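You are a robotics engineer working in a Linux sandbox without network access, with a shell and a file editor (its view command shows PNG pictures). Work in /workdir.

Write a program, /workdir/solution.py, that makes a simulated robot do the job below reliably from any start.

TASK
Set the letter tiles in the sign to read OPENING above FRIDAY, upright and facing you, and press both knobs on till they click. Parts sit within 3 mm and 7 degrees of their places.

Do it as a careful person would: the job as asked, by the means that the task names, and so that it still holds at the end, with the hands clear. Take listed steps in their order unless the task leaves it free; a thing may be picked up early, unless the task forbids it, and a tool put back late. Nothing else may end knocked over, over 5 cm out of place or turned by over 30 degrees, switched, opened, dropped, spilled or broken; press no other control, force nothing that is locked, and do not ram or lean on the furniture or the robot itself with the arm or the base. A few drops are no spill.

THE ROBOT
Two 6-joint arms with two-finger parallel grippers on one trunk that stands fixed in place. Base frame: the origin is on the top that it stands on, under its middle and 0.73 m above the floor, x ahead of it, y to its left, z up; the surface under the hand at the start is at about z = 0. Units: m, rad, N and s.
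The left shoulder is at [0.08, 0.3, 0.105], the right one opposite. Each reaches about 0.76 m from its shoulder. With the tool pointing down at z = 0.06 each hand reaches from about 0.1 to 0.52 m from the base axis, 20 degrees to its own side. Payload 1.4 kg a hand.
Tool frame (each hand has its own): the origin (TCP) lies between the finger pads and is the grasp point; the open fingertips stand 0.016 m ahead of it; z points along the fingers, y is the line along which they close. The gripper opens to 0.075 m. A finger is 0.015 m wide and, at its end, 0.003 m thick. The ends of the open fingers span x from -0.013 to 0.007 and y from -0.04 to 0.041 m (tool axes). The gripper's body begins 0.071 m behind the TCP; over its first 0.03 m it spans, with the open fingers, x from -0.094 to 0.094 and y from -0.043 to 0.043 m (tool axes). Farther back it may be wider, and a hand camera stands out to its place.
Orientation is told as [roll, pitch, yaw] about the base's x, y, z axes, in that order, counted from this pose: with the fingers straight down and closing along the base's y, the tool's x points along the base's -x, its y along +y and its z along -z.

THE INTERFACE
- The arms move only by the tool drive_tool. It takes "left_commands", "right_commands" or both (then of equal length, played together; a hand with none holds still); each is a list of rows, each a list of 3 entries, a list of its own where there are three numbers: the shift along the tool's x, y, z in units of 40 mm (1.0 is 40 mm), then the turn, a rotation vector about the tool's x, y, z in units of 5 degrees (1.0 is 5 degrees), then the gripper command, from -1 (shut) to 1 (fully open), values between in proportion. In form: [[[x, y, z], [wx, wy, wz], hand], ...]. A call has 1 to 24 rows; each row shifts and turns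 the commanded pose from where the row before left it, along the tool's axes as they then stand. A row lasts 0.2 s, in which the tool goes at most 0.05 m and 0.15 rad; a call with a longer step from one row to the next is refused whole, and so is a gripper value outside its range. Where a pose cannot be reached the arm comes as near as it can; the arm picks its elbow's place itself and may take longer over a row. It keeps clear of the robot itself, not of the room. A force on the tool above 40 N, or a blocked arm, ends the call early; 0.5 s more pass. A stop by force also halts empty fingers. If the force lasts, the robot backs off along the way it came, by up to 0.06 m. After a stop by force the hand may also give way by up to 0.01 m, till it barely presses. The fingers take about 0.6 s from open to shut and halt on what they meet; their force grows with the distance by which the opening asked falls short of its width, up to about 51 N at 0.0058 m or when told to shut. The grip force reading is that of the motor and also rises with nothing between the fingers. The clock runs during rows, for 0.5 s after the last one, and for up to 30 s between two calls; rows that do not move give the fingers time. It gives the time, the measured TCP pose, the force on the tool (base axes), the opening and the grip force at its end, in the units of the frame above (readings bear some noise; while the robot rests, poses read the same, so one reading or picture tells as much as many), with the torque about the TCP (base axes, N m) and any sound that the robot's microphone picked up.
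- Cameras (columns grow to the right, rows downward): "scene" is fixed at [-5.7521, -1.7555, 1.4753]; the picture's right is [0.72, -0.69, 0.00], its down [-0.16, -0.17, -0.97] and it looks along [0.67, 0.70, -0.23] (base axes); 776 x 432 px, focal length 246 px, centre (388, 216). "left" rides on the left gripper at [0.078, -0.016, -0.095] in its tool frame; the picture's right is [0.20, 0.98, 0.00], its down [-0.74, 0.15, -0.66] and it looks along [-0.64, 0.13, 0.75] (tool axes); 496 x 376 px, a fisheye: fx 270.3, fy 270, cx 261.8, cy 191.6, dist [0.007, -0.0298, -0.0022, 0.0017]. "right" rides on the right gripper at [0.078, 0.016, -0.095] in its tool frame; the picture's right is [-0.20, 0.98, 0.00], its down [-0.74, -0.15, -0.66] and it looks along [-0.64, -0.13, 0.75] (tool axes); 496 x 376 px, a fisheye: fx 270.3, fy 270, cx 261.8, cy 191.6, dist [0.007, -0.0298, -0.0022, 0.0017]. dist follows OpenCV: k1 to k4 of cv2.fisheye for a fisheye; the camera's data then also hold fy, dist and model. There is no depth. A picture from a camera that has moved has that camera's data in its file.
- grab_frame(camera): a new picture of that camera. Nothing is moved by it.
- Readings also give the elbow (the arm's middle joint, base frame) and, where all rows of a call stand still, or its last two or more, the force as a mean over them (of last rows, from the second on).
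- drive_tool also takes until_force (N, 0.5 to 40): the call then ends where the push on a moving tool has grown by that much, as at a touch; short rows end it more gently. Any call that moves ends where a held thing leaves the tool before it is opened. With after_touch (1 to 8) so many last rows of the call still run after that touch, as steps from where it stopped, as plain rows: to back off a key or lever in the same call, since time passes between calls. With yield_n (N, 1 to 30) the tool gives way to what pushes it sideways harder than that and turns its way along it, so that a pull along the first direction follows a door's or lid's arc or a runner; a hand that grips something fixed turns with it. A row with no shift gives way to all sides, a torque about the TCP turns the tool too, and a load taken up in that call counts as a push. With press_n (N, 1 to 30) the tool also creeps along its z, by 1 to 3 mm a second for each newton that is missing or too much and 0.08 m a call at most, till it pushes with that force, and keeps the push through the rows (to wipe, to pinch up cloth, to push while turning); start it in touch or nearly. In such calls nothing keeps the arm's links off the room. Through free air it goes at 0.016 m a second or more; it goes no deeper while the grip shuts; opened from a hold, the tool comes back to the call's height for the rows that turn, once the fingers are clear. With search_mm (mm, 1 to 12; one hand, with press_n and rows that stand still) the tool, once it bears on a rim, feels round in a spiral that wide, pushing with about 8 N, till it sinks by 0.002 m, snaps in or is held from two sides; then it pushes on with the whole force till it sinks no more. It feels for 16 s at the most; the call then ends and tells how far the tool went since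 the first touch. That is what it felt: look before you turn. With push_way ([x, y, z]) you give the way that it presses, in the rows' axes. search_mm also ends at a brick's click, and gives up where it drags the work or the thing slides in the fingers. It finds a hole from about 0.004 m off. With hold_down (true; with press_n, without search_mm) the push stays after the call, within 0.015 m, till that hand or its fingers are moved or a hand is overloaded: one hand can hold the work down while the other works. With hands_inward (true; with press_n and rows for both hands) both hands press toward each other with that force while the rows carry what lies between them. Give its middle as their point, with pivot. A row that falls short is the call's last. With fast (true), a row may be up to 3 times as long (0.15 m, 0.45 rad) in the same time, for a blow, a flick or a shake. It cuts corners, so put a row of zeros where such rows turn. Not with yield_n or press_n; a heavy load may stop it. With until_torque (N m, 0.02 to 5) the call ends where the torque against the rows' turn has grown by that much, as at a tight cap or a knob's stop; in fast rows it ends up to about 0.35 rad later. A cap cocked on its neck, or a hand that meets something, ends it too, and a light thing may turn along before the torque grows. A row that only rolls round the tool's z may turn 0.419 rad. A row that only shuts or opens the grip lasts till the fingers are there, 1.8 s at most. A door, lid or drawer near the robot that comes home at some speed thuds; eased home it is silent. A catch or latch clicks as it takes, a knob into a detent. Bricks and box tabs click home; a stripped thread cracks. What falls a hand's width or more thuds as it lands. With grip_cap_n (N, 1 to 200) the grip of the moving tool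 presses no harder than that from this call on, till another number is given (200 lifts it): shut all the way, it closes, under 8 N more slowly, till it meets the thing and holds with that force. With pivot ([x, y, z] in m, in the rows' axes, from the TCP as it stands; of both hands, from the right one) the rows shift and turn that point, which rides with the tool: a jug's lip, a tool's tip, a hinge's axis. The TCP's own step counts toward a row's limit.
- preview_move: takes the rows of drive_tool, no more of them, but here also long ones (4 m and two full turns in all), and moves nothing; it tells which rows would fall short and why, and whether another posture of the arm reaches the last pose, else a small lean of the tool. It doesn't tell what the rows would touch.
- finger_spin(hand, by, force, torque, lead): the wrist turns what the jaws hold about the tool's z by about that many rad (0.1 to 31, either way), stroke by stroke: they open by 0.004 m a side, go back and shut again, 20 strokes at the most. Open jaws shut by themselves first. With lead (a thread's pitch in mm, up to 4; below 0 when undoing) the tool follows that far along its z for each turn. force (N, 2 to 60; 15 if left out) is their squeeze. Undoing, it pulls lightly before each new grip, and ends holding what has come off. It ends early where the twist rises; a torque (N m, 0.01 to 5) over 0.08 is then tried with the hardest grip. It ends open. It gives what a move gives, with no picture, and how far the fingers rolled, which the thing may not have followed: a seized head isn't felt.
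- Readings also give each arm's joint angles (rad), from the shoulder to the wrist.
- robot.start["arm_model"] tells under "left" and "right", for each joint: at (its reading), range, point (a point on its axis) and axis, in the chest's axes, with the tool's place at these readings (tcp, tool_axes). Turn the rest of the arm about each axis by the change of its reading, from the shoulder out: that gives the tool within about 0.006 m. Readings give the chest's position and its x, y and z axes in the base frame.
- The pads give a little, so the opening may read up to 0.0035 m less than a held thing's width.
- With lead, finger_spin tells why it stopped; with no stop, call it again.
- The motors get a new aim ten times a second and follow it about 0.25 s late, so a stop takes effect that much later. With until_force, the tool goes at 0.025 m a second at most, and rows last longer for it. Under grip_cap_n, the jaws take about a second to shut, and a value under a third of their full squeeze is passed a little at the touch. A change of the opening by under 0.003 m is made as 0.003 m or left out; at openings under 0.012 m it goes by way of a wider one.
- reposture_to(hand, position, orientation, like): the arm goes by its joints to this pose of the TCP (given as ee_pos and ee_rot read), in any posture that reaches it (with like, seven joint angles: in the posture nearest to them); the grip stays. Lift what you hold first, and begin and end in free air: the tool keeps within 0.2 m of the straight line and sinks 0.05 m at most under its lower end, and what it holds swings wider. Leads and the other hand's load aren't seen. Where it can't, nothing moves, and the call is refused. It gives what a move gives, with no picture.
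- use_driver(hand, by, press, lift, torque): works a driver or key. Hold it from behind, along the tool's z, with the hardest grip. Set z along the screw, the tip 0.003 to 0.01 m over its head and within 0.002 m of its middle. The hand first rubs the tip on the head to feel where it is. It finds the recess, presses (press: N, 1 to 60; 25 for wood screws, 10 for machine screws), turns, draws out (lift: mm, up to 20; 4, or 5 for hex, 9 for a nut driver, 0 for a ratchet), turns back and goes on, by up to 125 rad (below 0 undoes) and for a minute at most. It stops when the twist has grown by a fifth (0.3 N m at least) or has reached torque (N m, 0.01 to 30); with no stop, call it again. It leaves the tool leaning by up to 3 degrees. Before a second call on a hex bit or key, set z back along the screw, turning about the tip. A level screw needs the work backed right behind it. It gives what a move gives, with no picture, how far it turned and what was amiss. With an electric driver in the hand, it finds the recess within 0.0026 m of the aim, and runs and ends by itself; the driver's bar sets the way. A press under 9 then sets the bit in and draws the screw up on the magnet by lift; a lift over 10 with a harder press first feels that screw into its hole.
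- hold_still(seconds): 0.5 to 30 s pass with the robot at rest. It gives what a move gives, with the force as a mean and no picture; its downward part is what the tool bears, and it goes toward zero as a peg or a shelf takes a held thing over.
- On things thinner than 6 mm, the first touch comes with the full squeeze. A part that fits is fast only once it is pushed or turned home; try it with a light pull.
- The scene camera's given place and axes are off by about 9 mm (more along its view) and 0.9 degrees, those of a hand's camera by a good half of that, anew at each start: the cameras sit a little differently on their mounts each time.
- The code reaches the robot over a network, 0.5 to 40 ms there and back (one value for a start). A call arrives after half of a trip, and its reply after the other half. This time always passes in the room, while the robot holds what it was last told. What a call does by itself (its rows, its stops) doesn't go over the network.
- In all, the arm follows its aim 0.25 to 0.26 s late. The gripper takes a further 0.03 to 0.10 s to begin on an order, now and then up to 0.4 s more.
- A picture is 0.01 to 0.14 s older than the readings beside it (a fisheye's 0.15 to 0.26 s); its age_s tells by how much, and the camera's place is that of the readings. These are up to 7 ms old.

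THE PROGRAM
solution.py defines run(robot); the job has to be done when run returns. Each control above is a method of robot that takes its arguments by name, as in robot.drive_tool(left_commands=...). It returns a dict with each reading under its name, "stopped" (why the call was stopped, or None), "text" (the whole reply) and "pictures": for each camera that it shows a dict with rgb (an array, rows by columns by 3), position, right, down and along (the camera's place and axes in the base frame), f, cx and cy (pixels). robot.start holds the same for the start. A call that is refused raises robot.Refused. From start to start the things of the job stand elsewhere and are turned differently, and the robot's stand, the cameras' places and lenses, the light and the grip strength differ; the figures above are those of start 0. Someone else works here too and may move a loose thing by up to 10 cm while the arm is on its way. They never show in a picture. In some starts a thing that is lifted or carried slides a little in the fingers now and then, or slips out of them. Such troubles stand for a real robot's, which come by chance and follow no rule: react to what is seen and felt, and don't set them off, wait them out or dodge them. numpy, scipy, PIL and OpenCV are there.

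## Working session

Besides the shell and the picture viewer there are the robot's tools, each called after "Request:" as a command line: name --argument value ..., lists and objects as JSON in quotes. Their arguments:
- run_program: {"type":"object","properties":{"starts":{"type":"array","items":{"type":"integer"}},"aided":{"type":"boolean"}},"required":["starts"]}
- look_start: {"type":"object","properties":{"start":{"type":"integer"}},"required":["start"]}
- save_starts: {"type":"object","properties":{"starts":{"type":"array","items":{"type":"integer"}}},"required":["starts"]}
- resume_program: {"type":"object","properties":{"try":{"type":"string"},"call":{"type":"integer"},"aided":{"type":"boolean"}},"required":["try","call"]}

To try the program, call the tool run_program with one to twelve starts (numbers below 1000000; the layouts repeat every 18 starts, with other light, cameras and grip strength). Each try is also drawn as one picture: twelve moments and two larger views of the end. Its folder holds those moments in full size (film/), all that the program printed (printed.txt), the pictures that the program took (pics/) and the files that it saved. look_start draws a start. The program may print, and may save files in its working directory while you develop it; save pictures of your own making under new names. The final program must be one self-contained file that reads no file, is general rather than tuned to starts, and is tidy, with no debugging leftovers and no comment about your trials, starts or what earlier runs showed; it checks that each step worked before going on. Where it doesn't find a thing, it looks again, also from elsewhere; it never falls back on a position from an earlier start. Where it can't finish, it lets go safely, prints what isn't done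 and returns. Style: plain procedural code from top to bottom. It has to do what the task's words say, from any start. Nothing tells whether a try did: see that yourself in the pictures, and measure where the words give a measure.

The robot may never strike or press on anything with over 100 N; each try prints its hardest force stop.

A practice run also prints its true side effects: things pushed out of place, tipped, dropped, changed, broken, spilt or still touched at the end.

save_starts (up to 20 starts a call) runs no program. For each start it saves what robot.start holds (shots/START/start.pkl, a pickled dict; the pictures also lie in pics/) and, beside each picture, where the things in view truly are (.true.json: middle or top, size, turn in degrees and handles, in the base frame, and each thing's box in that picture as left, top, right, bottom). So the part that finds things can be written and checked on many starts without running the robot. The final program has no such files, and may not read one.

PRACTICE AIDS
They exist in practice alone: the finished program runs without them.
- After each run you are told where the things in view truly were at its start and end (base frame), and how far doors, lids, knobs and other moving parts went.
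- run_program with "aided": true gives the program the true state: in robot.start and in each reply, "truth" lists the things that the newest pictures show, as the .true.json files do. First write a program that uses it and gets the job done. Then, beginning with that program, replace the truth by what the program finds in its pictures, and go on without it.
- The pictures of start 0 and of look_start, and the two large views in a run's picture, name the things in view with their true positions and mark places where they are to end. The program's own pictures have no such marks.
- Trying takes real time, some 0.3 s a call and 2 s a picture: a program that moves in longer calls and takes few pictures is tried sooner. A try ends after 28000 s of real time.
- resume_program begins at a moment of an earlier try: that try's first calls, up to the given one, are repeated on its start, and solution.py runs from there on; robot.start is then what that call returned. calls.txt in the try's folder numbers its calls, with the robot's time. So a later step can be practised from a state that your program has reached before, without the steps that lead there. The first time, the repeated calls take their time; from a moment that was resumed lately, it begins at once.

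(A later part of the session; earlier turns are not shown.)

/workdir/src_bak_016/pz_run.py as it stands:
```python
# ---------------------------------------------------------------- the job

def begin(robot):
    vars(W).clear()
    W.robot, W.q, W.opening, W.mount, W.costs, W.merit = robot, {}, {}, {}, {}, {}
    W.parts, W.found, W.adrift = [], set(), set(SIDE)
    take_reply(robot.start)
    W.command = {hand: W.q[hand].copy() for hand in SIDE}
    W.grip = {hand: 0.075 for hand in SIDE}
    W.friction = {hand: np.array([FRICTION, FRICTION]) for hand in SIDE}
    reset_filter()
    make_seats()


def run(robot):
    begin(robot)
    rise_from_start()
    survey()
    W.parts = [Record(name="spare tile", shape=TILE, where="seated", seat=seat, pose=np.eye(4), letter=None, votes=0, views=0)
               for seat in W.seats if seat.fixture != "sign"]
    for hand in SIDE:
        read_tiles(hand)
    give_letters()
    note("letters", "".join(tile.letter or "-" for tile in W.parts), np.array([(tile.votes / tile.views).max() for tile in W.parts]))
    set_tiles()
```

```bash
cd /workdir; cat src/p9_tiles.py src/pz_run.py
```

```text
# ---------------------------------------------------------------- carrying tiles

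GRIP_SLACK = np.array([3 * DEG, 3 * DEG, 3 * DEG, 2 * MM, 1 * MM, 1.5 * MM])
SLOT_SLACK = np.array([1.3 * DEG, 2 * DEG, 1.2 * DEG, 0.5 * MM, 1.3 * MM, 1.3 * MM])

# A tile enters its slot with one corner first. The ways that are tried in turn: which corner (1 is the handier one),
# the tilt in degrees, and in millimetres how far from the slot's end the corner enters and how far off its middle line.
ENTRIES = [(1, 6, 4.5, 0), (1, 8, 7, 0), (1, 6, 4.5, 0.9), (1, 6, 4.5, -0.9), (-1, 6, 4.5, 0), (1, 10, 4, 0), (-1, 8, 7, 0)]


def lose(part):
    part.pose = tool_now(part.where) @ part.pose
    part.where = "lost"


def rise_heights(first, last):
    return np.linspace(first, last, 2 + int(abs(last - first) / 0.018))


def look_at(hand, name):
    """Look, and make sure that a fixture is seen; one that isn't may have been pushed."""
    pic = look(hand)
    if not sees(pic, name):
        loosen(name, 5)
        pic = look(hand)
    if not sees(pic, name):
        W.doubted.add(name)
        raise Trouble(f"the {name} fixture is not seen where it was")
    return pic


def loosen(name, doubt=1):
    """A holder that was touched may have shifted a little."""
    at = FIXTURE_AT[name]
    W.cov[at, at] += (doubt * np.diag([1 * MM, 1 * MM, 0.4 * DEG])) ** 2 * (0.1 if name == "sign" else 1)


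def clamped(pose):
    """A tile's pose in the tool, laid flat between the fingers."""
    normal = pose[:3, 0]
    R = rot(np.cross(normal, (0, math.copysign(1, normal[1]), 0))) @ pose[:3, :3]
    return frame(R, pose[:3, 3] * (1, 0, 1))


def pick_tile(hand, tile, grip):
    """Take a tile out of its slot by its faces."""
    def grip_poses(heights):
        S = seat_pose(seat) @ shift(carry(tile.pose, (0, 0, 0.05))[0] * 0.5, tile.pose[1, 3], 0)
        poses = seat_column(hand, S, face_grip(*grip), heights)
        if not poses:
            raise Trouble(f"the {hand} arm does not reach {tile.name}")
        return poses

    def offset(height):
        return carry(inv(seat_pose(seat)), tool_now(hand)[:3, 3]) - carry(inv(seat_pose(seat)), grip_poses([height])[0][:3, 3])

    seat = tile.seat
    park(OTHER[hand])
    W.grip[hand] = PICK_OPENING
    travel(hand, joints_or_trouble(hand, grip_poses(rise_heights(0, 0.045))[-1]))
    seen = sight_seated(look_at(hand, seat.fixture), tile)
    note("pick", hand, tile.name, offset(0.045) / MM, seen.good, seen.support, log6(tile.pose)[:3] / DEG)
    if abs(offset(0.045)[0]) > 6 * MM:
        follow(hand, grip_poses([0.04]))
        sight_seated(look_at(hand, seat.fixture), tile)
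    follow(hand, grip_poses(rise_heights(0, 0.032))[::-1], free=False)
    seen = sight_seated(look(hand), tile)
    if offset(0)[2] > 12 * MM:
        raise Trouble(f"the fingers do not pass down over {tile.name}")
    for _ in range(3):
        note("pick", hand, tile.name, offset(0) / MM, seen.good, seen.support)
        if (np.abs(offset(0)) < np.array([2, 3.5, 3]) * MM).all():
            break
        nudge(hand, np.eye(4), grip_poses([0])[0], GRIP_SLACK)
    set_grip(hand, SHUT)
    if not 5 * MM < W.opening[hand] < 12 * MM:
        set_grip(hand, PICK_OPENING)
        W.doubted.add(seat.fixture)
        raise Trouble(f"{tile.name} is not gripped")
    tile.pose = tile.gripped = clamped(inv(tool_now(hand)) @ seat_pose(seat) @ shift(0, tile.pose[1, 3], 0))
    tile.where = hand
    look(hand, False)
    loosen(seat.fixture)
    follow(hand, seat_column(hand, seat_pose(seat), inv(tile.pose), rise_heights(0.012, 0.08)))


def slot_poses(hand, tile, seat, heights, aside=0.0, tilt=0.0, across=0.0):
    """The tool's poses for holding a tile at some heights over the floor of a slot."""
    poses = seat_column(hand, seat_pose(seat) @ frame(rx(tilt), (across, aside, 0)), inv(tile.pose), heights)
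    if not poses:
        raise Trouble(f"the {hand} arm does not reach slot {seat.name}")
    return poses


def slot_offset(hand, tile, seat):
    """How the tile in the hand is turned and shifted from its place in a slot."""
    return log6(inv(seat_pose(seat)) @ tool_now(hand) @ tile.pose)


def handier_corner(hand, tile, seat):
    """Whether a tile had better enter with its left (1) or its right (-1) corner first; its top leans that way."""
    def cost(side):
        S = seat_pose(seat) @ frame(rx(-side * 6 * DEG), (0, -side * 3 * MM, 0))
        poses = seat_column(hand, S, inv(tile.pose), [seat.wall + 0.006])
        if not poses:
            return math.inf
        beside = any(side * (other.seat.place[1] - seat.place[1]) > 0 for other in neighbours(seat))
        clear = gap(obstacles(hand), poses[0], hand_balls(hand, TILE_THICK))
        return 5 * beside + tilt_between(poses[0], S @ inv(tile.pose)) / DEG + max(0, 5 - clear / MM) + 0.5 * side * tile.pose[0, 1]
    return min((1, -1), key=cost)


def enter_slot(hand, tile, seat, rim, side, tilt, inside, across):
    """Dip one corner of the tile into the slot, slide it to the slot's end and go down. Tells whether the aim was true."""
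    def pose(corner_height, aside, tilt):
        height = rim + corner_height + TILE_WIDE / 2 * math.sin(tilt)
        return slot_poses(hand, tile, seat, [height], side * aside, -side * tilt, across)[0]

    def miss():
        off = log6(inv(pose(3.5 * MM, 1.2 * MM - inside, tilt) @ tile.pose) @ tool_now(hand) @ tile.pose)
        return np.array([abs(off[3]) + abs(off[2]) * TILE_WIDE / 2, abs(off[4]), abs(off[5]), abs(off[0])])

    for _ in range(4):
        note("  hover", miss() / (MM, MM, MM, DEG), slot_offset(hand, tile, seat) / ([DEG] * 3 + [MM] * 3))
        if (miss() < (1.1 * MM, 2 * MM, 3 * MM, 2 * DEG)).all():
            break
        nudge(hand, tile.pose, pose(3.5 * MM, 1.2 * MM - inside, tilt) @ tile.pose, SLOT_SLACK)
    dip = correction(hand, tile.pose, pose(-4.5 * MM, 1.2 * MM - inside, tilt) @ tile.pose, SLOT_SLACK)
    slide = [joints_or_trouble(hand, T) for T in (pose(-5.5 * MM, 4 * MM, tilt), pose(-9 * MM, 2.5 * MM, tilt / 2))]
    move(hand, [dip] + slide, 0.006, False)
    off = slot_offset(hand, tile, seat)
    note("  entered", off[3:] / MM, off[:3] / DEG, W.reply[hand + "_wrist_force"])
    return abs(off[3] - across) + abs(off[2]) * TILE_WIDE / 2 < 1.1 * MM


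def seat_tile(hand, tile, seat):
    """Set the tile in the hand down in a slot, and let go."""
    def height():
        return slot_offset(hand, tile, seat)[5]

    def check():
        pic = look_at(hand, seat.fixture)
        off = slot_offset(hand, tile, seat)
        note("seat", hand, tile.name, seat.name, off[3:] / MM, off[:3] / DEG, pic.held.good, pic.fits[seat.fixture].good, *pic.note)

    beside = [np.sign(seat.place[1] - other.seat.place[1]) for other in neighbours(seat)]
    aside = 3 * MM * sum(beside)
    travel(hand, joints_or_trouble(hand, slot_poses(hand, tile, seat, rise_heights(0, 0.078), aside)[-1]))
    check()
    if beside and height() > TILE_TALL - 4 * MM:
        for wander in (0, 3 * MM, -3 * MM):
            if height() < TILE_TALL + 3 * MM or abs(slot_offset(hand, tile, seat)[4] - aside - wander) > 3 * MM:
                follow(hand, slot_poses(hand, tile, seat, [0.073], aside + wander))
            follow(hand, slot_poses(hand, tile, seat, [0.055], aside + wander), free=False)
            if height() < TILE_TALL - 5 * MM:
                break
            check()
        else:
            raise Trouble(f"{tile.name} does not pass its neighbours")
    handy, higher, tried = handier_corner(hand, tile, seat), 0.0, 0
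    path = slot_poses(hand, tile, seat, rise_heights(seat.wall + 0.016, max(seat.wall + 0.017, height() - 0.012)), aside / 2)[::-1]
    for _ in range(12):
        corner, tilt, inside, across = ENTRIES[int(tried) % len(ENTRIES)] * np.array([handy, DEG, MM, MM])
        rim = seat.wall + higher
        follow(hand, path + slot_poses(hand, tile, seat, [rim + 0.007], corner * (1.2 * MM - inside), -corner * tilt, across))
        check()
        path = []
        tried += 1 if enter_slot(hand, tile, seat, rim, corner, tilt, inside, across) else 0.5
        for depth in (1 * MM, 4 * MM):
            if 3 * MM < height() < rim - 2.5 * MM:
                nudge(hand, tile.pose, slot_poses(hand, tile, seat, [-depth])[0] @ tile.pose, SLOT_SLACK, False)
                note("  pushed", slot_offset(hand, tile, seat) / ([DEG] * 3 + [MM] * 3), W.reply[hand + "_wrist_force"])
        look(hand, False)
        if height() < higher + 0.42 * seat.wall:
            break
        higher = max(higher, min(height() - seat.wall - 2.5 * MM, 8 * MM))
        note("  blocked", height() / MM, higher / MM)
        path = slot_poses(hand, tile, seat, [rim + 0.004], slot_offset(hand, tile, seat)[4])
    else:
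        raise Trouble(f"{tile.name} does not go into slot {seat.name}")
    grip = inv(tile.pose)
    tile.where, tile.seat, tile.pose = "seated", seat, np.eye(4)
    set_grip(hand, PICK_OPENING - 2 * MM, 2)
    loosen(seat.fixture)
    follow(hand, seat_column(hand, seat_pose(seat), grip, rise_heights(0.012, 0.045)))
    seen = sight_seated(look(hand), tile, 2)
    note("left", tile.name, log6(tile.pose)[3:] / MM, log6(tile.pose)[:3] / DEG, seen.good)
    if seen.good < 0.6 or tile.pose[2, 3] > 4 * MM:
        W.doubted.add(seat.fixture)


def spare_seats(hand, tile):
    """Free slots that the hand can set its tile in as it now holds it: the tile's own first, then those of the holders."""
    ranked, room, balls = [], obstacles(hand), hand_balls(hand, PICK_OPENING)
    for seat in W.seats:
        S = seat_pose(seat)
        poses = seat_column(hand, S, inv(tile.pose), [0, seat.wall + 0.008, 0.045, 0.078])
        if not occupant(seat) and len(poses) == 4:
            clear = min(arm_gap(room, hand, joints_for(hand, T), balls) for T in poses)
            lean = tilt_between(poses[1], S @ inv(tile.pose)) / DEG
            if clear > 2 * MM and lean < 9:
                ranked.append((0.1 * lean + 0.3 * len(neighbours(seat)) + (seat.fixture == "sign") + 2 * W.misses.count(seat.name), seat))
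    return [seat for _, seat in sorted(ranked, key=lambda trial: trial[0])]


def carry_tile(tile, seat):
    """Carry a tile from its slot to another; if it doesn't go in there, set it in any other slot."""
    _, hand, grip = best_hop(tile.seat, seat)
    print(f"{tile.name}: from {tile.seat.name} to {seat.name} with the {hand} hand")
    keys = [(hand, place.name, grip) for place in (tile.seat, seat)]
    try:
        pick_tile(hand, tile, grip)
    except Trouble as trouble:
        recover(hand, trouble, keys[0])
    for attempt in range(5):
        if tile.where != hand:
            return
        try:
            seat_tile(hand, tile, seat)
        except Trouble as trouble:
            recover(hand, trouble, keys[1] if attempt == 0 else None)
            W.misses.append(seat.name)
            if tile.where == hand and (attempt or "reach" in str(trouble) or "go into" in str(trouble)):
                seat = (spare_seats(hand, tile) + [seat])[0]


def recover(hand, trouble, key=None):
    """Get clear after a step that failed, and make the way in which it was tried less likely to be chosen again."""
    print(f"{trouble}; trying anew")
    if key:
        W.costs[key] += 0.5
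        W.costs = {key: cost for key, cost in W.costs.items() if len(key) != 2}
    try:
        withdraw(hand)
    except Trouble as further:
        print(further)
    if held(hand):
        look(hand)


def note(*a):
    pass


# ---------------------------------------------------------------- the job

def attempt(step, *arguments):
    """Do a step; if it fails, say why and get the hands clear. Tells whether it worked."""
    try:
        step(*arguments)
        return True
    except Trouble as trouble:
        print(f"{trouble}; trying anew")
    for hand in SIDE:
        try:
            withdraw(hand)
        except Trouble as trouble:
            print(trouble)
    return False


def begin(robot):
    vars(W).clear()
    W.robot, W.q, W.opening, W.mount, W.costs, W.merit = robot, {}, {}, {}, {}, {}
    W.parts, W.found, W.doubted, W.adrift, W.misses, W.clicks, W.leaning = [], set(), set(), set(SIDE), [], 0, False
    take_reply(robot.start)
    W.command = {hand: W.q[hand].copy() for hand in SIDE}
    W.grip = {hand: 0.075 for hand in SIDE}
    W.trail = {hand: TRAIL.copy() for hand in SIDE}
    W.trail_cov = {hand: np.array([np.diag(row ** 2) for row in TRAIL_SPREAD]) for hand in SIDE}
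    reset_filter()
    make_seats()


def take_stock():
    """Find the fixtures, read the tiles in the holders and find the knobs."""
    rise_from_start()
    pics = survey()
    W.tiles = [Record(name="a spare tile", shape=TILE, where="seated", seat=seat, pose=np.eye(4), letter=None, votes=0, views=0)
               for seat in W.seats if seat.fixture != "sign"]
    W.knobs = [Record(name=f"the {count} knob", shape=KNOB, where="lost", pose=shift(0, 0, 9), failed=[], clicked=False)
               for count in ("first", "second")]
    W.parts = W.tiles + W.knobs
    for knob in W.knobs:
        sight_loose(pics, knob, math.inf)
    for hand in SIDE:
        attempt(inspect, hand)
    give_letters()
    note("letters", "".join(tile.letter or "-" for tile in W.tiles), np.array([np.max(tile.votes / (tile.views + 1e-6)) for tile in W.tiles]))
    for knob in W.knobs:
        if knob.where == "lost":
            attempt(search, knob, pics)


def clear_sign():
    """A knob on or beside the sign would be hard to take once the tiles stand there: move it away first."""
    for knob in W.knobs * 3:
        if knob.where in SIDE or knob.where == "lost" and knob.pose[2, 3] < 1:
            attempt(advance_knob, knob)
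        if knob.where == "loose" and gap_to_sign(knob.pose[:3, 3]) < 0.045:
            cost, *way = best_shift(knob, 0.06)
            if cost < math.inf:
                attempt(shift_knob, knob, *way)


def set_tiles():
    for _ in range(45):
        for name in sorted(W.doubted):
            attempt(inspect, name)
        tile, seat = next_hop()
        if tile is None or any(held(hand) for hand in SIDE):
            return
        carry_tile(tile, seat)


def set_knobs():
    W.costs = {key: cost for key, cost in W.costs.items() if len(key) != 4}
    for _ in range(24):
        waiting = [knob for knob in W.knobs if not knob.clicked]
        if waiting:
            attempt(advance_knob, min(waiting, key=lambda knob: best_mounting(knob, knob.pose)[0] if knob.where == "loose" else -1))


def run(robot):
    begin(robot)
    take_stock()
    clear_sign()
    set_tiles()
    set_knobs()
    attempt(inspect, "sign")
    for hand in SIDE:
        attempt(park, hand)
    undone = [f"slot {seat.name} lacks its {seat.letter}" for seat in W.seats[:13] if not (occupant(seat) and is_done(occupant(seat)))]
    undone += [f"{knob.name} is not pressed on" for knob in W.knobs if not knob.clicked]
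    print("Not done: " + "; ".join(undone) if undone else "The sign is set and both knobs have clicked.")
```

```bash
cd /workdir; cat src/p9k_knobs.py; cat dev/harness.py dev/exp2.py
```

```text
# ---------------------------------------------------------------- planning the knobs' ways

FINGER_TIPS = np.array([(x, k, 0.0) for x in (-5.5, 5.9) for k in (-1, 1)])
MOUNT_OPENING = 33 * MM


def level_grip(point, height, heading, pitch, lean, opening):
    """The tool's pose for gripping a thing about a point at some height over the table, as deep as the table lets it."""
    R = rz(heading) @ rx(lean * DEG) @ ry(-pitch * DEG) @ DOWN
    drop = -(FINGER_TIPS * (MM, opening / 2 + 2.6 * MM, 0) + (2 * MM, 0, 0)) @ R[2]
    depth = min(11 * MM, (height - 1 * MM - drop.max()) / -R[2, 2])
    return frame(R, point) @ shift(2 * MM, 0, depth - 16 * MM), depth


def standing(pose):
    return pose[2, 2] > 0.7


def knob_grip(pose, grip):
    """A grip is (quarter turns from the knob's axis, pitch, lean, play): even quarters take the ball, odd ones both ends.

    Gives the tool's pose, the opening, and how far the fingers reach past the knob's middle.
    """
    quarter, pitch, lean, play = grip
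    along = pose[:3, 0] if standing(pose) else pose[:3, 2]
    by_ends = round(quarter) % 2 and not standing(pose)
    opening = 2 * BALL_RADIUS + 12.5 * MM * by_ends + play * MM
    T, depth = level_grip(carry(pose, (0, 0, -6 * MM * by_ends)), BALL_RADIUS + 12 * MM * standing(pose),
                          math.atan2(along[1], along[0]) + quarter * math.pi / 2, pitch, lean, opening)
    return T, opening, depth


def over(hand, T, heights, slack=1 * DEG):
    """Tool poses straight above T."""
    poses = column(hand, T, T[:3, 3], T[:3, 1], heights, slack)
    if not poses:
        raise Trouble(f"the {hand} arm does not reach")
    return poses


def hold_cost(hand, room, T, balls):
    """How awkward it is to bring the tool down to this pose; inf if it can't be done."""
    if spare(joints_for(hand, T)) < 4 * DEG:
        return math.inf
    poses = column(hand, T, T[:3, 3], T[:3, 1], [0.004, 0.018, 0.034, 0.05])
    if len(poses) < 4 or tilt_between(T, poses[1]) > 5 * DEG:
        return math.inf
    joints = [joints_for(hand, pose) for pose in poses]
    clear = min(arm_gap(room, hand, q, balls) + 0.2 * (pose[2, 3] - T[2, 3]) for q, pose in zip(joints, poses))
    body = min(arm_gap(room, hand, q, balls[balls[:, 2] < -0.06]) for q in joints[:2])
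    radius = norm((T[:3, 3] - foot(hand))[:2])
    if clear < -4 * MM or body < 2 * MM:
        return math.inf
    return (0.08 * max(0, 5.5 - clear / MM) ** 2 + 0.04 * max(0, 12 - body / MM) + 0.03 * max(0, 12 - spare(joints[0]) / DEG)
            + 0.01 * tilt_between(T, poses[-1]) / DEG + 6 * max(0, radius - 0.42) + 30 * max(0, 0.16 - radius))


def post_hold(hand, post, grip):
    """The best turn for a knob on this post when the tool is at this pose in the knob's frame: cost and turn."""
    room, balls = obstacles(hand, [part for part in W.parts if part.where == "loose"]), hand_balls(hand, MOUNT_OPENING)
    trials = []
    for yaw in np.arange(36) * 10 * DEG:
        T = seat_pose(post) @ frame(rz(yaw), (0, 0, 0.002)) @ grip
        q = joints_for(hand, T)
        if spare(q) > 5 * DEG and spare(joints_for(hand, shift(0, 0, 0.04) @ T)) > 3 * DEG:
            body, tips = arm_gap(room, hand, q, balls[balls[:, 2] < -0.02]), gap(room, T, balls)
            cost = 0.06 * max(0, 15 - body / MM) + 0.08 * max(0, 4 - tips / MM) + 0.03 * max(0, 15 - spare(q) / DEG)
            cost += 0.15 * abs(q[5]) + 0.15 * abs(q[4] - math.pi / 2) + 3 * max(0, norm((T[:3, 3] - foot(hand))[:2]) - 0.45)
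            trials.append((cost if body > 5 * MM and tips > -3 * MM else math.inf, frame(rz(yaw))))
    return min(trials, key=lambda trial: trial[0], default=(math.inf, None))


def knob_picks(knob, pose, grips):
    """The ways to pick up a knob at this pose, the best first, as (cost, hand, grip)."""
    picks, things = [], world_things(0.04, [knob])
    for hand in SIDE:
        room = obstacles(hand, [knob])
        for grip in grips:
            quarter, pitch, lean, play = grip
            T, opening, depth = knob_grip(pose, grip)
            cost = hold_cost(hand, room, T, hand_balls(hand, opening)) if depth > 4.5 * MM else math.inf
            if cost < math.inf:
                cost += 0.02 * abs(lean) + 0.02 * max(0, pitch) + 0.05 * (14 - play) + 0.1 * max(0, 8 - depth / MM)
                cost += 0.3 * (round(quarter) % 2) + abs(quarter - round(quarter))
                cost += sum(norm(place - pose[:3, 3]) < 0.02 and tried[:3] == (hand, quarter, pitch) for place, tried in knob.failed)
                seen = [view_quality(hand, shift(0, 0, rise) @ T, carry(pose, KNOB_BALLS[:, :3]), UP, things) > 0 for rise in (0.024, 0.06)]
                picks.append((cost + 2 - 1.5 * seen[0].mean() - 0.5 * seen[1].mean(), hand, grip))
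    return sorted(picks, key=lambda pick: pick[0])


def free_posts():
    return [post for post in W.posts if not occupant(post)]


def post_cost(hand, post, pose, grip):
    key = (hand, post.name, grip, standing(pose))
    if key not in W.costs:
        W.costs[key] = post_hold(hand, post, inv(pose) @ knob_grip(pose, grip)[0])[0]
    return W.costs[key]


def best_mounting(knob, pose):
    """The cheapest way from this pose straight onto a post, turning the knob upright on the way: cost, hand, grip, post."""
    grips = [(0, -36, lean, 14) for lean in (0, -10, 10)]
    if standing(pose):
        grips = [(quarter / 2, pitch, 0, 14) for quarter in range(8) for pitch in (0, 20)]
    return min(((cost + post_cost(hand, post, pose, grip), hand, grip, post)
                for cost, hand, grip in knob_picks(knob, pose, grips)[:6] for post in free_posts()),
               key=lambda trial: trial[0], default=(math.inf, None, None, None))


def free_spots(part):
    """Places on the table, well apart, with room around them and within easy reach."""
    radius = np.hypot(TABLE_POINTS[:, 0] - 0.06, np.abs(TABLE_POINTS[:, 1]) - 0.3)
    clear = clearance(as_room(table_blocks([part])), TABLE_POINTS)
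    usable = (on_table(TABLE_POINTS) > 0.8) & (TABLE_POINTS[:, 0] > 0.14) & (radius > 0.16) & (radius < 0.43) & (clear > 0.035)
    spots = []
    for k in np.argsort(0.3 * np.abs(radius - 0.23) - np.minimum(clear, 0.1)):
        if usable[k] and all(norm(TABLE_POINTS[k] - spot) > 0.055 for spot in spots):
            spots.append(TABLE_POINTS[k])
    return spots[:30]


def onward_cost(knob, pose):
    """What it takes to get a knob from this pose onto a post, at once or after one more shift."""
    lying = resting_poses(KNOB, pose[:3, 3])[0]
    hands = [hand for hand in SIDE if any(post_cost(hand, post, lying, (0, -36, 0, 14)) < 1.5 for post in free_posts())]
    away = min(norm(pose[:3, 3] - foot(hand)) for hand in hands or SIDE)
    return min(best_mounting(knob, pose)[0], 2.5 + 10 * max(0, away - 0.38))


def best_shift(knob, least_gap=0.0):
    """The cheapest way to lay a knob down elsewhere so that it can go on a post from there: cost, hand, grip, new pose."""
    grips = [(quarter, pitch, lean, play) for quarter in (0, 0.8, 1, 1.2, 2, 2.8, 3, 3.2) for pitch in (0, -18, 18, -36, 36)
             for lean in (0, -10, 10, -20, 20) for play in (14, 7)]
    picks = knob_picks(knob, knob.pose, grips)
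    picks = [pick for hand in SIDE for pick in [pick for pick in picks if pick[1] == hand][:6]]
    stances = [pose for spot in free_spots(knob) if picks and gap_to_sign(spot) > least_gap
               for pose in resting_poses(KNOB, spot) if standing(pose) == standing(knob.pose)]
    onward = [onward_cost(knob, pose) for pose in stances]
    best, rooms = (math.inf, None, None, None), {hand: obstacles(hand, [knob]) for hand in SIDE}
    for k in np.argsort(onward):
        for cost, hand, grip in picks:
            if cost + onward[k] < best[0]:
                T, opening, _ = knob_grip(stances[k], grip)
                cost += onward[k] + hold_cost(hand, rooms[hand], T, hand_balls(hand, opening + 0.004))
                best = min(best, (cost, hand, grip, stances[k]), key=lambda trial: trial[0])
    return best


def gap_to_sign(point):
    return clearance(as_room(fixture_blocks("sign")), point[None])[0]


# ---------------------------------------------------------------- carrying knobs

KNOB_SLACK = np.array([3 * DEG, 3 * DEG, 2 * DEG, 2 * MM, 1 * MM, 1 * MM])
PEG_SLACK = np.array([2 * DEG, 2 * DEG, 10 * DEG, 0.6 * MM, 0.6 * MM, 1.5 * MM])
PEG = 12 * MM


def pick_knob(hand, knob, grip):
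    """Take a loose knob, looking at it again on the way down."""
    def grip_poses(heights):
        return over(hand, knob_grip(knob.pose, grip)[0], heights)

    def offset(height):
        return log6(inv(grip_poses([height])[0]) @ tool_now(hand))

    def check(radius):
        before = knob.pose
        if not sight_loose([look(hand)], knob):
            if view_quality(hand, tool_now(hand), carry(before, KNOB_BALLS[:, :3]), UP, world_things(opening, [knob])).min() == 0:
                return
            knob.where = "lost"
            raise Trouble(f"{knob.name} is not where it was")
        if standing(knob.pose):
            knob.pose[:3, :3] = before[:3, :3] if standing(before) else np.eye(3)
        if norm(knob.pose[:3, 3] - before[:3, 3]) > radius or knob.pose[:3, 2] @ before[:3, 2] < math.cos(15 * DEG):
            raise Trouble(f"{knob.name} lies otherwise than thought")

    park(OTHER[hand])
    W.grip[hand] = opening = knob_grip(knob.pose, grip)[1]
    knob.failed.append((knob.pose[:3, 3], (hand,) + grip))
    travel(hand, joints_or_trouble(hand, grip_poses(rise_heights(0, 0.06))[-1]))
    check(0.015)
    follow(hand, grip_poses(rise_heights(0.026, 0.045))[::-1])
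    check(0.008)
    if abs(offset(0.026)[4]) > (grip[3] / 2 - 3) * MM:
        nudge(hand, np.eye(4), grip_poses([0.026])[0], KNOB_SLACK)
    follow(hand, grip_poses([0.003, 0.012])[::-1], 0.008, False)
    for _ in range(3):
        note("pick knob", offset(0) / ([DEG] * 3 + [MM] * 3))
        if (np.abs(offset(0)) < 1.7 * KNOB_SLACK).all() or offset(0)[5] < -12 * MM:
            break
        nudge(hand, np.eye(4), grip_poses([0])[0], KNOB_SLACK, False)
    if offset(0)[5] > -6 * MM:
        set_grip(hand, SHUT)
    note("gripped", W.opening[hand] / MM)
    if abs(W.opening[hand] + 1 * MM - opening + grip[3] * MM) > 3.5 * MM:
        set_grip(hand, opening)
        raise Trouble(f"{knob.name} is not gripped")
    knob.failed.pop()
    knob.pose = inv(tool_now(hand)) @ knob.pose
    knob.pose[1, 3] = 0 if abs(knob.pose[1, 2]) < 0.7 else math.copysign(6 * MM, knob.pose[1, 2])
    knob.gripped, knob.where = knob.pose, hand
    follow(hand, over(hand, tool_now(hand), rise_heights(0.012, 0.06), 0))
    pic = look(hand)
    note("held", log6(inv(knob.gripped) @ knob.pose)[:3] / DEG, knob.pose[:3, 3] / MM, pic.held.good, pic.held.count, *pic.note)


def lay_down(hand, part, T):
    """Put what the hand holds down on the table, with the tool about at pose T."""
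    def height(tool):
        return carry(tool @ part.pose, np.concatenate([piece.points for piece in part.shape]))[:, 2].min()

    travel(hand, joints_or_trouble(hand, over(hand, T, rise_heights(0, 0.05), 0)[-1]))
    look(hand)
    T = shift(0, 0, -height(T)) @ T
    follow(hand, over(hand, T, rise_heights(0.008, 0.035), 0)[::-1])
    for depth in (0.003, 0.008):
        follow(hand, over(hand, T, [-depth], 0), 0.004, False)
        note("laid", height(tool_now(hand)) / MM, W.reply[hand + "_wrist_force"])
        if height(tool_now(hand)) > 4 * MM - depth:
            break
    part.pose, part.where = tool_now(hand) @ part.pose, "loose"
    set_grip(hand, W.opening[hand] + 12 * MM)
    follow(hand, over(hand, tool_now(hand), rise_heights(0.012, 0.06), 0))
    if not sight_loose([look(hand)], part):
        part.where = "lost"


def lay_aside(hand, part):
    """Put what the hand holds down at any free place that it reaches."""
    room, balls = obstacles(hand), hand_balls(hand, W.opening[hand] + 12 * MM)
    stances = [pose @ inv(part.pose) for spot in free_spots(part) for pose in resting_poses(part.shape, spot)]
    stances += [tool_pose(spot + 0.02 * UP, heading) for spot in free_spots(part) for heading in np.arange(-90, 91, 45) * DEG]
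    costs = [hold_cost(hand, room, T, balls) + 2 * (k >= len(stances) - 5 * len(free_spots(part))) for k, T in enumerate(stances)]
    if min(costs, default=math.inf) == math.inf:
        raise Trouble(f"there is no place for {part.name}")
    lay_down(hand, part, stances[np.argmin(costs)])


def sight_mounted(pic, knob):
    """Whether the picture shows a knob on its post."""
    M = inv(pic.camera) @ seat_pose(knob.seat)
    seen = fit(pic, KNOB, M, spread(1.5, np.array([1.5, 1.5, 3])), scenery(pic, [knob]), 8)
    note("mounted", log6(inv(M) @ seen.M)[3:] / MM, seen.good, seen.count, seen.support, overlap(pic, knob, seen.M))
    return seen.good > 0.45 or overlap(pic, knob, seen.M) > 0.6


def mount_knob(hand, knob, post):
    """Slip the knob in the hand over the peg of a post, and let go."""
    def goal(height, aside):
        return seat_pose(post) @ shift(*aside, height) @ turn

    def offset():
        return carry(inv(seat_pose(post)) @ tool_now(hand) @ knob.pose, (0, 0, -COLLAR_END)) + COLLAR_END * UP

    def aim(height, aside, free=True):
        nudge(hand, knob.pose @ shift(0, 0, -COLLAR_END), goal(height, aside) @ shift(0, 0, -COLLAR_END), PEG_SLACK, free)
        note("  aimed", height / MM, offset() / MM, W.reply[hand + "_wrist_force"])

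    cost, turn = post_hold(hand, post, inv(knob.pose))
    if cost == math.inf:
        raise Trouble(f"the {hand} arm does not reach {post.name}")
    travel(hand, joints_or_trouble(hand, goal(0.04, (0, 0)) @ inv(knob.pose)))
    look_at(hand, "sign")
    note("above", offset() / MM)
    ahead = unit(((turn @ inv(knob.pose))[:2, 2]))
    for along, across in ((0, 0), (0, 0), (2.5, 0), (-2.5, 0), (0, 2), (0, -2), (4.5, 0), (-4.5, 0)):
        aside = (along * ahead + across * ahead[::-1] * (-1, 1)) * MM
        aim(PEG + 12 * MM, aside)
        if norm(offset()[:2] - aside) > 5 * MM:
            aim(PEG + 10 * MM, aside)
        pic = look_at(hand, "sign")
        note("near", offset() / MM, pic.held.good, pic.held.support, pic.fits["sign"].good, *pic.note)
        for _ in range(4):
            if norm(offset()[:2] - aside) < 1.2 * MM and offset()[2] < PEG + 6 * MM:
                break
            aim(PEG + 4 * MM, aside)
        aim(PEG - 7 * MM, aside, False)
        aim(0, aside, False)
        look(hand)
        note("down", offset() / MM)
        if offset()[2] < PEG / 2 and norm(offset()[:2]) < 7 * MM:
            break
    else:
        raise Trouble(f"{knob.name} does not go onto {post.name}")
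    knob.where, knob.seat, knob.pose = "seated", post, np.eye(4)
    set_grip(hand, MOUNT_OPENING)
    follow(hand, over(hand, tool_now(hand), [0.012, 0.025, 0.04], 0))
    sight_mounted(look(hand), knob)


def press_knob(knob):
    """Press a knob home with the tips of the nearly shut fingers, till it clicks."""
    def press_pose(heading, pitch, height):
        return tool_pose(seat_pose(knob.seat)[:3, 3] + height * UP, heading, pitch) @ shift(0, 0, -0.029)

    trials = []
    for hand in SIDE:
        room, balls = obstacles(hand, [knob]), hand_balls(hand, 0.008)
        radial = math.atan2(*(seat_pose(knob.seat)[:3, 3] - foot(hand))[1::-1])
        for aside, pitch in itertools.product(np.arange(-60, 61, 30) * DEG, np.arange(5, 36, 5) * DEG):
            joints = [joints_for(hand, press_pose(radial + aside, pitch, height)) for height in (0, 0.025)]
            if min(map(spare, joints)) > 3 * DEG and arm_gap(room, hand, joints[0], balls) > 8 * MM:
                trials.append((abs(pitch - 7 * DEG) + 0.1 * abs(aside), hand, (radial + aside, pitch)))
    if not trials:
        raise Trouble(f"neither arm reaches {knob.seat.name}")
    _, hand, way = min(trials)
    park(OTHER[hand])
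    W.grip[hand] = 0.008
    travel(hand, joints_or_trouble(hand, press_pose(*way, 0.025)))
    for force in (24, 30):
        if not sight_mounted(look_at(hand, "sign"), knob):
            knob.pose, knob.where = seat_pose(knob.seat), "lost"
            raise Trouble(f"{knob.name} is not on {knob.seat.name}")
        for _ in range(4):
            nudge(hand, np.eye(4), press_pose(*way, 0.007), GRIP_SLACK * (1, 1, 3, 0.5, 1, 1))
            if norm((inv(press_pose(*way, 0.007)) @ tool_now(hand))[:3, 3] * (1, 1, 0.5)) < 2 * MM:
                break
        nudge(hand, np.eye(4), press_pose(*way, -0.002), GRIP_SLACK * (1, 1, 3, 0.5, 1, 1), False)
        note("tips", (inv(press_pose(*way, 0)) @ tool_now(hand))[:3, 3] / MM, W.reply[hand + "_wrist_force"], np.array(way) / DEG)
        play({hand: [W.command[hand]] * 12}, press_n=force)
        note("pressed", (inv(press_pose(*way, 0)) @ tool_now(hand))[:3, 3] / MM, W.reply[hand + "_wrist_force"])
        knob.clicked = W.clicks > sum(other.clicked for other in W.knobs)
        W.command[hand] = W.q[hand].copy()
        follow(hand, over(hand, tool_now(hand), [0.015, 0.03, 0.045], 0), free=False)
        W.adrift.add(hand)
        resync(hand)
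        if knob.clicked:
            return
        follow(hand, [press_pose(*way, 0.025)])
    raise Trouble(f"{knob.name} does not click")


def shift_knob(knob, hand, grip, pose):
    print(f"{knob.name}: to a better place with the {hand} hand")
    note(str(grip), pose[:3, 3] / MM)
    pick_knob(hand, knob, grip)
    lay_down(hand, knob, knob_grip(pose, grip)[0])


def advance_knob(knob):
    """Do the next thing that a knob needs: find it, shift it, put it on a post or press it."""
    if knob.where in SIDE:
        lay_aside(knob.where, knob)
    elif knob.where == "lost":
        search(knob)
    elif knob.where == "seated":
        press_knob(knob)
    else:
        cost, hand, grip, post = best_mounting(knob, knob.pose)
        shifting = best_shift(knob) if cost > 1 else (math.inf,)
        note("costs", cost, shifting[0])
        if shifting[0] + 0.6 < cost:
            shift_knob(knob, *shifting[1:])
        elif cost < math.inf:
            print(f"{knob.name}: to {post.name} with the {hand} hand")
            pick_knob(hand, knob, grip)
            mount_knob(hand, knob, post)
        else:
            knob.where = "lost"
            raise Trouble(f"there is no way to take {knob.name}")


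"""Runs dev/main.py with logging."""
import sys,pickle,time,traceback,copy,importlib
sys.path.insert(0,'/workdir/dev')
import numpy as np, cv2
import main
np.set_printoptions(suppress=True,precision=1,linewidth=200,floatmode='fixed')
def fmt(a):
    if isinstance(a,(float,np.floating)): return f'{a:.2f}'
    if isinstance(a,(list,np.ndarray)): return '['+' '.join(f'{v:.1f}' if abs(np.asarray(a)).max()>1.0 else f'{v:.2f}' for v in np.ravel(a))+']'
    return str(a)
class Wrap:
    def __init__(s,robot):
        s.r=robot; s.start=robot.start; s.Refused=robot.Refused; s.n=0; s.f=open('calls.pkl','wb'); s.truth=None
        pickle.dump(('start',{},{k:v for k,v in robot.start.items() if k!='pictures'}),s.f)
    def __getattr__(s,name):
        def call(**k):
            s.n+=1; t0=time.time()
            try: r=getattr(s.r,name)(**k)
            except s.Refused as e:
                pickle.dump((name,k,('refused',str(e))),s.f); main.note('REFUSED',name,str(e)[:300]); raise
            q={a:b for a,b in r.items() if a!='pictures'}; q['real']=time.time()-t0
            if name=='grab_frame':
                q['png']=cv2.imencode('.png',np.asarray(r['pictures'][k['camera']]['rgb']))[1]; s.truth=r.get('truth')
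            elif r.get('stopped') or 'leant' in r['text'] or any('out of reach' in a or 'sound' in a or 'heard' in a for a in r): main.note('REPLY',r.get('stopped'),[(a,r[a]) for a in r if 'out of reach' in a or 'sound' in a or 'heard' in a].__repr__())
            pickle.dump((name,k,q),s.f); s.f.flush()
            return r
        return call
def install(robot,job=None):
    log=open('log.txt','w'); looks=open('looks.pkl','wb')
    def note(*a):
        log.write(f'{robot.n:4d} '+' '.join(map(fmt,a))+'\n'); log.flush()
    def say(*a):
        note('PRINT',*a)
        if 'Not done' in a[0] or 'is set' in a[0]: print(*a)
    main.note=note; main.print=say
    look0=main.look
    def look(hand,*a):
        pic=look0(hand,*a); W=main.W
        pickle.dump(dict(n=robot.n,hand=hand,q=pic.q,lag=pic.lag,opening=pic.opening,state=W.state,cov=W.cov.astype(np.float32),mount=W.mount,found=set(W.found),camera=pic.camera,truth=robot.truth,body={h:W.palette[h].body for h in W.palette},
            fits={k:(v.M,v.good,v.strain,v.count,v.agrees,v.info) for k,v in pic.fits.items() if v},
            parts=[(p.name,p.shape is main.TILE,p.where,getattr(p,'seat',None) and p.seat.name,p.pose.copy()) for p in W.parts]),looks); looks.flush()
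        return pic
    main.look=look
    t=time.time()
    try: (job or main.run)(robot)
    except Exception:
        tb=traceback.format_exc(); note(tb); print(tb[-700:])
    print('calls',robot.n,'real',round(time.time()-t),'cpu',round(time.process_time()))
def run(robot,job=None): install(Wrap(robot),job)
import main,os
from main import *
def job(robot):
    begin(robot); take_stock(); clear_sign()
    for _ in range(2):
        tile,seat=next_hop(); carry_tile(tile,seat)
    set_knobs(); main.print("Not done",[k.clicked for k in W.knobs])
```

```bash
cd /workdir; grep -v "   move" runs/017_start116/log.txt | cut -c1-200 | head -150
```

```text
  36 loose the first knob 63 0.88 0.36 1.00 71 0.52 [334.0 303.8 10.5] [-0.74 0.66 0.11]
  36 loose the second knob 0
  43 inspected left [0.88 1.00 1.00 1.00 0.82 0.77 0.98] [0.88 1.00 1.00 1.00 0.82 0.77 0.98] [0.97 0.92 0.88 0.94 0.90 0.80 0.93]
  46 inspected right [0.94 1.00 1.00 1.00 0.97 1.00 1.00] [0.94 1.00 1.00 1.00 0.97 1.00 1.00] [0.94 0.95 0.76 0.98 0.75 0.97 0.70]
  46 letters DNAIRGOYP-IEFN [0.81 0.90 0.84 0.98 0.78 0.84 0.88 0.95 0.86 0.84 0.98 0.71 0.79 0.90]
  46 loose the second knob 0
  48 loose the second knob 9 0.84 0.39 0.91 78 2.97 [342.2 -639.1 10.7] [-0.99 -0.09 0.10]
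  48 PRINT tile P: from right 1.2 to sign 2.4 with the right hand
  50 pick right tile P [-0.1 0.8 -2.6] 0.72 0.32 [-0.03 0.16 0.30]
  52 pick right tile P [-2.2 2.0 0.8] 0.45 0.20
  53 pick right tile P [0.2 0.6 -1.7] 0.45 0.20
  58 seat right tile P sign 2.4 [-0.4 1.3 77.6] [0.27 -0.05 -0.04] 0.68 0.78 0.25 0.27 [6.3 -0.4 0.1] [0.3 3.3 -1.9]
  60 seat right tile P sign 2.4 [-1.2 2.9 21.5] [5.7 0.2 0.1] 0.67 0.74 0.29 0.29 [4.5 -0.3 -0.1] [0.3 3.3 2.1]
  60   hover [1.3 0.4 0.1 0.3] [5.7 0.2 0.1 -1.2 2.9 21.5]
  61   hover [1.4 0.2 0.1 0.2] [5.8 0.2 0.1 -1.4 3.1 21.5]
  62   hover [0.95 0.41 0.96 0.11] [5.9 -0.4 0.1 0.9 3.6 22.4]
  63   entered [0.4 2.1 14.0] [4.3 -0.2 -0.1] [-2.5 -2.3 3.5]
  64   blocked 13.89 0.00
  66 seat right tile P sign 2.4 [-0.5 5.7 21.6] [7.9 0.1 0.1] 0.68 0.75 0.29 0.28 [4.6 -0.2 -0.0] [0.3 3.1 1.9]
  66   hover [0.53 0.17 0.50 0.09] [7.9 0.1 0.1 -0.5 5.7 21.6]
  67   entered [-0.0 -1.3 9.6] [4.5 -0.0 -0.1] [-2.3 -1.9 -1.4]
  68   pushed [-0.15 0.97 0.14 -0.89 -0.49 0.22] [-2.7 -1.5 -0.4]
  72 left tile P [-0.45 0.32 -0.47] [-0.51 0.75 0.29] 0.81
  72 PRINT tile P: from sign 2.4 to sign 1.2 with the right hand
  75 pick right tile P [2.5 2.1 1.8] 0.94 0.50 [-0.03 0.37 0.54]
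  77 pick right tile P [-1.4 0.3 0.8] 0.85 0.36
  82 seat right tile P sign 1.2 [-1.2 -0.2 76.8] [0.2 -3.5 -0.1] 0.76 0.88 0.31 0.32 [1.1 -0.1 0.0] [0.2 1.2 -1.6]
  84 seat right tile P sign 1.2 [-0.2 -1.7 23.6] [-6.0 -0.3 -0.2] 0.73 0.84 0.36 0.37 [0.42 -0.01 -0.06] [0.1 0.6 -1.5]
  84   hover [0.3 1.3 2.3 0.0] [-6.0 -0.3 -0.2 -0.2 -1.7 23.6]
  85   entered [-0.7 0.2 5.9] [-3.7 0.4 0.0] [3.2 1.5 0.8]
  86   pushed [-0.0 -0.4 0.3 -0.3 -0.0 2.7] [1.6 0.9 3.2]
  90 left tile P [-0.67 0.21 -0.56] [-0.7 1.0 0.6] 0.97
  90 costs inf 0.49
  90 PRINT the first knob: to a better place with the left hand
  90 (2, 18, 0, 14) [147.2 -97.2 12.5]
  93 loose the first knob 10 0.91 0.26 0.99 91 0.11 [332.5 304.6 13.6] [-0.73 0.67 0.11]
  95 loose the first knob 10 0.89 0.23 0.96 92 0.11 [331.2 305.7 14.5] [-0.73 0.67 0.11]
  96 pick knob [-0.1 0.0 -0.2 -0.6 0.4 -2.6]
  97 pick knob [-0.0 0.1 -0.5 0.5 0.5 -1.0]
  98 gripped 24.50
 100 held [-0.08 -0.42 0.73] [-2.0 0.0 8.7] 0.99 78 0.35 0.34 [0.03 0.31 -0.01] [0.24 -0.09 -0.39]
 105 laid 0.05 [-0.7 2.5 5.3]
 106 laid -0.86 [0.9 2.7 8.4]
 109 loose the first knob 10 0.90 0.24 1.00 87 0.18 [146.2 -97.1 13.4] [-0.69 0.71 0.11]
 109 costs inf 2.50
 109 PRINT the first knob: to a better place with the left hand
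 109 (2, 0, 0, 14) [146.0 -100.0 12.5]
 111 loose the first knob 10 0.89 0.25 1.00 86 0.16 [145.9 -96.8 14.8] [-0.70 0.71 0.12]
 113 loose the first knob 10 0.89 0.20 0.96 100 0.14 [146.3 -96.2 14.1] [-0.68 0.72 0.13]
 114 pick knob [0.2 -0.1 -0.3 -0.9 0.1 -2.6]
 115 pick knob [0.8 -0.2 -0.0 -1.3 -1.6 -1.3]
 116 gripped 24.50
 118 held [-3.3 0.0 0.4] [0.7 0.1 6.5] 0.95 98 0.24 0.24 [-0.01 0.18 -0.03] [0.00 0.01 0.08]
 122 laid -0.17 [1.9 -0.7 5.7]
 123 laid -0.61 [1.5 -0.5 8.6]
 126 loose the first knob 10 0.88 0.27 0.99 89 0.03 [143.1 -99.8 12.5] [-0.99 -0.07 0.14]
 126 costs inf 2.50
 126 PRINT the first knob: to a better place with the left hand
 126 (0, 0, 0, 14) [152.8 -102.8 12.5]
 129 loose the first knob 10 0.85 0.21 0.93 95 0.16 [143.1 -99.4 12.2] [-0.99 -0.03 0.10]
 131 loose the first knob 10 0.87 0.21 0.93 107 0.05 [143.2 -100.5 12.7] [-0.99 -0.06 0.10]
 132 pick knob [0.2 0.0 0.2 -3.8 2.0 -4.2]
 133 pick knob [0.0 1.1 0.0 -3.2 1.5 -2.1]
 134 pick knob [-0.1 0.3 -0.1 -2.5 1.7 -2.0]
 136 gripped 24.50
 138 held [-0.41 0.32 -0.44] [1.3 0.2 6.9] 0.99 122 0.20 0.20 [-0.7 1.6 0.9] [-1.2 -0.2 -1.0]
 143 laid -1.08 [0.4 -4.8 -0.6]
 144 laid -0.68 [1.8 -3.2 7.8]
 147 loose the first knob 10 0.87 0.27 0.98 99 0.31 [150.9 -101.7 11.2] [0.73 -0.68 0.11]
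 147 costs inf 2.51
 147 PRINT the first knob: to a better place with the left hand
 147 (0, 0, 0, 14) [152.8 -102.8 12.5]
 149 loose the first knob 10 0.87 0.25 0.95 101 0.08 [151.5 -101.6 10.2] [0.73 -0.67 0.11]
 151 loose the first knob 10 0.88 0.21 0.99 110 0.33 [150.3 -101.8 12.3] [0.72 -0.69 0.10]
 152 pick knob [0.0 -0.6 0.4 0.1 -3.9 -6.4]
 153 pick knob [-0.6 -0.4 0.6 1.1 -1.4 -1.9]
 154 pick knob [-0.5 -0.7 0.5 0.6 -1.8 -2.9]
 156 gripped 24.10
 158 held [0.00 0.00 0.00] [3.5 -0.1 4.4] 0.65 116 0.13 0.19 [4.0 10.9 0.5] [-3.9 -0.5 -3.1]
 162 laid 3.44 [0.0 -3.3 6.5]
 165 loose the first knob 10 0.86 0.25 0.96 92 0.25 [152.2 -100.7 11.4] [0.62 -0.78 0.11]
 165 costs inf 2.50
 165 PRINT the first knob: to a better place with the left hand
 165 (0, 0, 0, 14) [152.8 -102.8 12.5]
 167 loose the first knob 10 0.88 0.25 0.96 97 0.08 [152.3 -100.3 10.4] [0.61 -0.79 0.11]
 169 loose the first knob 10 0.88 0.22 0.94 107 0.33 [150.6 -101.1 12.2] [0.59 -0.80 0.10]
 171 pick knob [0.2 -0.6 0.0 -1.0 -2.3 -3.3]
 172 pick knob [0.0 -0.5 0.0 -0.4 -1.8 -3.3]
 173 pick knob [-0.1 -0.4 0.0 -0.0 -1.3 -2.9]
 175 gripped 24.10
 177 held [2.4 0.1 -1.1] [0.1 0.3 7.4] 0.98 117 0.20 0.20 [-0.9 6.0 0.5] [-2.5 -0.4 -2.0]
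 181 laid 0.19 [0.7 0.6 6.0]
 182 laid 0.15 [1.3 -2.7 8.7]
 185 loose the first knob 10 0.88 0.27 0.97 97 0.21 [151.3 -100.3 11.6] [0.68 -0.72 0.09]
 185 costs inf 2.50
 185 PRINT the first knob: to a better place with the left hand
 185 (0, 0, 0, 14) [152.8 -102.8 12.5]
 187 loose the first knob 10 0.88 0.26 0.97 96 0.03 [151.6 -100.5 10.9] [0.68 -0.73 0.09]
 189 loose the first knob 10 0.88 0.23 0.98 108 0.12 [150.3 -100.4 12.1] [0.66 -0.75 0.09]
 190 pick knob [-0.1 0.1 0.1 1.4 -1.9 -3.4]
 191 pick knob [-0.2 0.0 0.3 1.0 -1.6 -3.3]
 192 pick knob [-0.1 -0.1 0.4 0.6 -1.8 -3.2]
 194 gripped 24.50
 196 held [2.7 0.0 -1.3] [-0.9 0.4 7.4] 1.00 117 0.21 0.20 [-0.8 5.1 0.5] [-2.2 -0.4 -1.9]
 200 laid 0.47 [0.0 -3.3 4.3]
 201 laid -0.15 [-1.4 -3.1 9.3]
 204 loose the first knob 10 0.87 0.26 0.97 93 0.19 [150.6 -100.6 11.7] [0.68 -0.72 0.11]
 204 costs inf 2.50
 204 PRINT the first knob: to a better place with the left hand
 204 (0, 0, 0, 14) [152.8 -102.8 12.5]
 206 loose the first knob 10 0.87 0.25 0.97 98 0.36 [151.1 -100.6 11.0] [0.68 -0.73 0.10]
 208 loose the first knob 10 0.88 0.22 0.96 108 0.15 [150.0 -100.8 12.3] [0.66 -0.75 0.10]
 209 pick knob [-0.0 0.1 0.5 1.6 -3.2 -3.1]
 210 pick knob [-0.0 0.2 0.6 2.0 -2.9 -2.7]
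 211 pick knob [-0.1 0.1 -0.1 1.9 -3.2 -2.6]
 213 gripped 24.10
 215 held [0.00 0.00 0.00] [0.7 0.0 5.0] 0.71 113 0.14 0.19 [3.8 8.7 0.1] [-3.1 -0.4 -2.5]
 219 laid 2.79 [-0.7 0.0 5.5]
 222 loose the first knob 10 0.88 0.26 0.96 92 0.19 [150.8 -102.3 11.8] [0.64 -0.76 0.11]
 222 costs inf 2.50
 222 PRINT the first knob: to a better place with the left hand
 222 (0, 0, 0, 14) [152.8 -102.8 12.5]
 224 loose the first knob 10 0.87 0.25 0.97 98 0.06 [151.6 -101.4 11.2] [0.62 -0.77 0.11]
 226 loose the first knob 10 0.87 0.21 0.95 109 0.32 [150.0 -101.4 13.3] [0.62 -0.78 0.10]
 227 pick knob [0.2 0.1 0.1 2.7 -4.9 -3.4]
 228 pick knob [-0.1 0.1 0.2 3.1 -5.2 -2.0]
 229 pick knob [-0.1 -0.0 -0.0 2.7 -5.9 -2.4]
 231 gripped 24.50
 233 held [-0.96 0.38 -0.75] [-2.7 0.3 7.7] 0.96 116 0.21 0.20 [-0.1 1.4 0.4] [-0.94 -0.13 -0.79]
 237 laid 0.83 [1.4 -2.1 5.4]
 238 laid 0.48 [0.4 -3.9 8.6]
 241 loose the first knob 10 0.88 0.26 0.96 94 0.14 [150.1 -105.6 12.0] [0.72 -0.69 0.11]
 241 costs inf 2.50
 241 PRINT the first knob: to a better place with the left hand
 241 (0, 0, 0, 14) [152.8 -102.8 12.5]
 243 loose the first knob 10 0.88 0.27 0.97 95 0.16 [150.9 -105.9 10.5] [0.71 -0.69 0.11]
 245 loose the first knob 10 0.87 0.22 0.98 108 0.28 [149.1 -105.3 13.1] [0.70 -0.70 0.10]
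 246 pick knob [-0.0 0.4 0.1 2.2 -0.9 -3.0]
 247 pick knob [0.1 0.3 0.1 1.9 -1.3 -2.9]
 248 pick knob [0.1 0.3 0.1 1.9 -1.3 -2.9]
 250 gripped 24.50
 252 held [0.37 0.08 -0.85] [-1.9 0.3 7.5] 0.97 114 0.20 0.20 [-0.7 4.0 0.3] [-0.70 -0.09 -0.54]
 256 laid -0.29 [1.2 -2.3 5.5]
 257 laid -1.09 [0.6 -1.4 6.7]
 260 loose the first knob 10 0.88 0.25 0.96 97 0.45 [153.9 -104.5 10.8] [0.70 -0.71 0.10]
 260 costs inf 2.55
 260 PRINT the first knob: to a better place with the left hand
 260 (0, 0, 0, 14) [152.8 -102.8 12.5]
 262 loose the first knob 10 0.86 0.25 0.95 97 0.02 [154.0 -104.1 11.3] [0.70 -0.71 0.10]
 264 loose the first knob 10 0.87 0.22 0.98 108 0.16 [152.3 -104.3 12.5] [0.68 -0.73 0.10]
```

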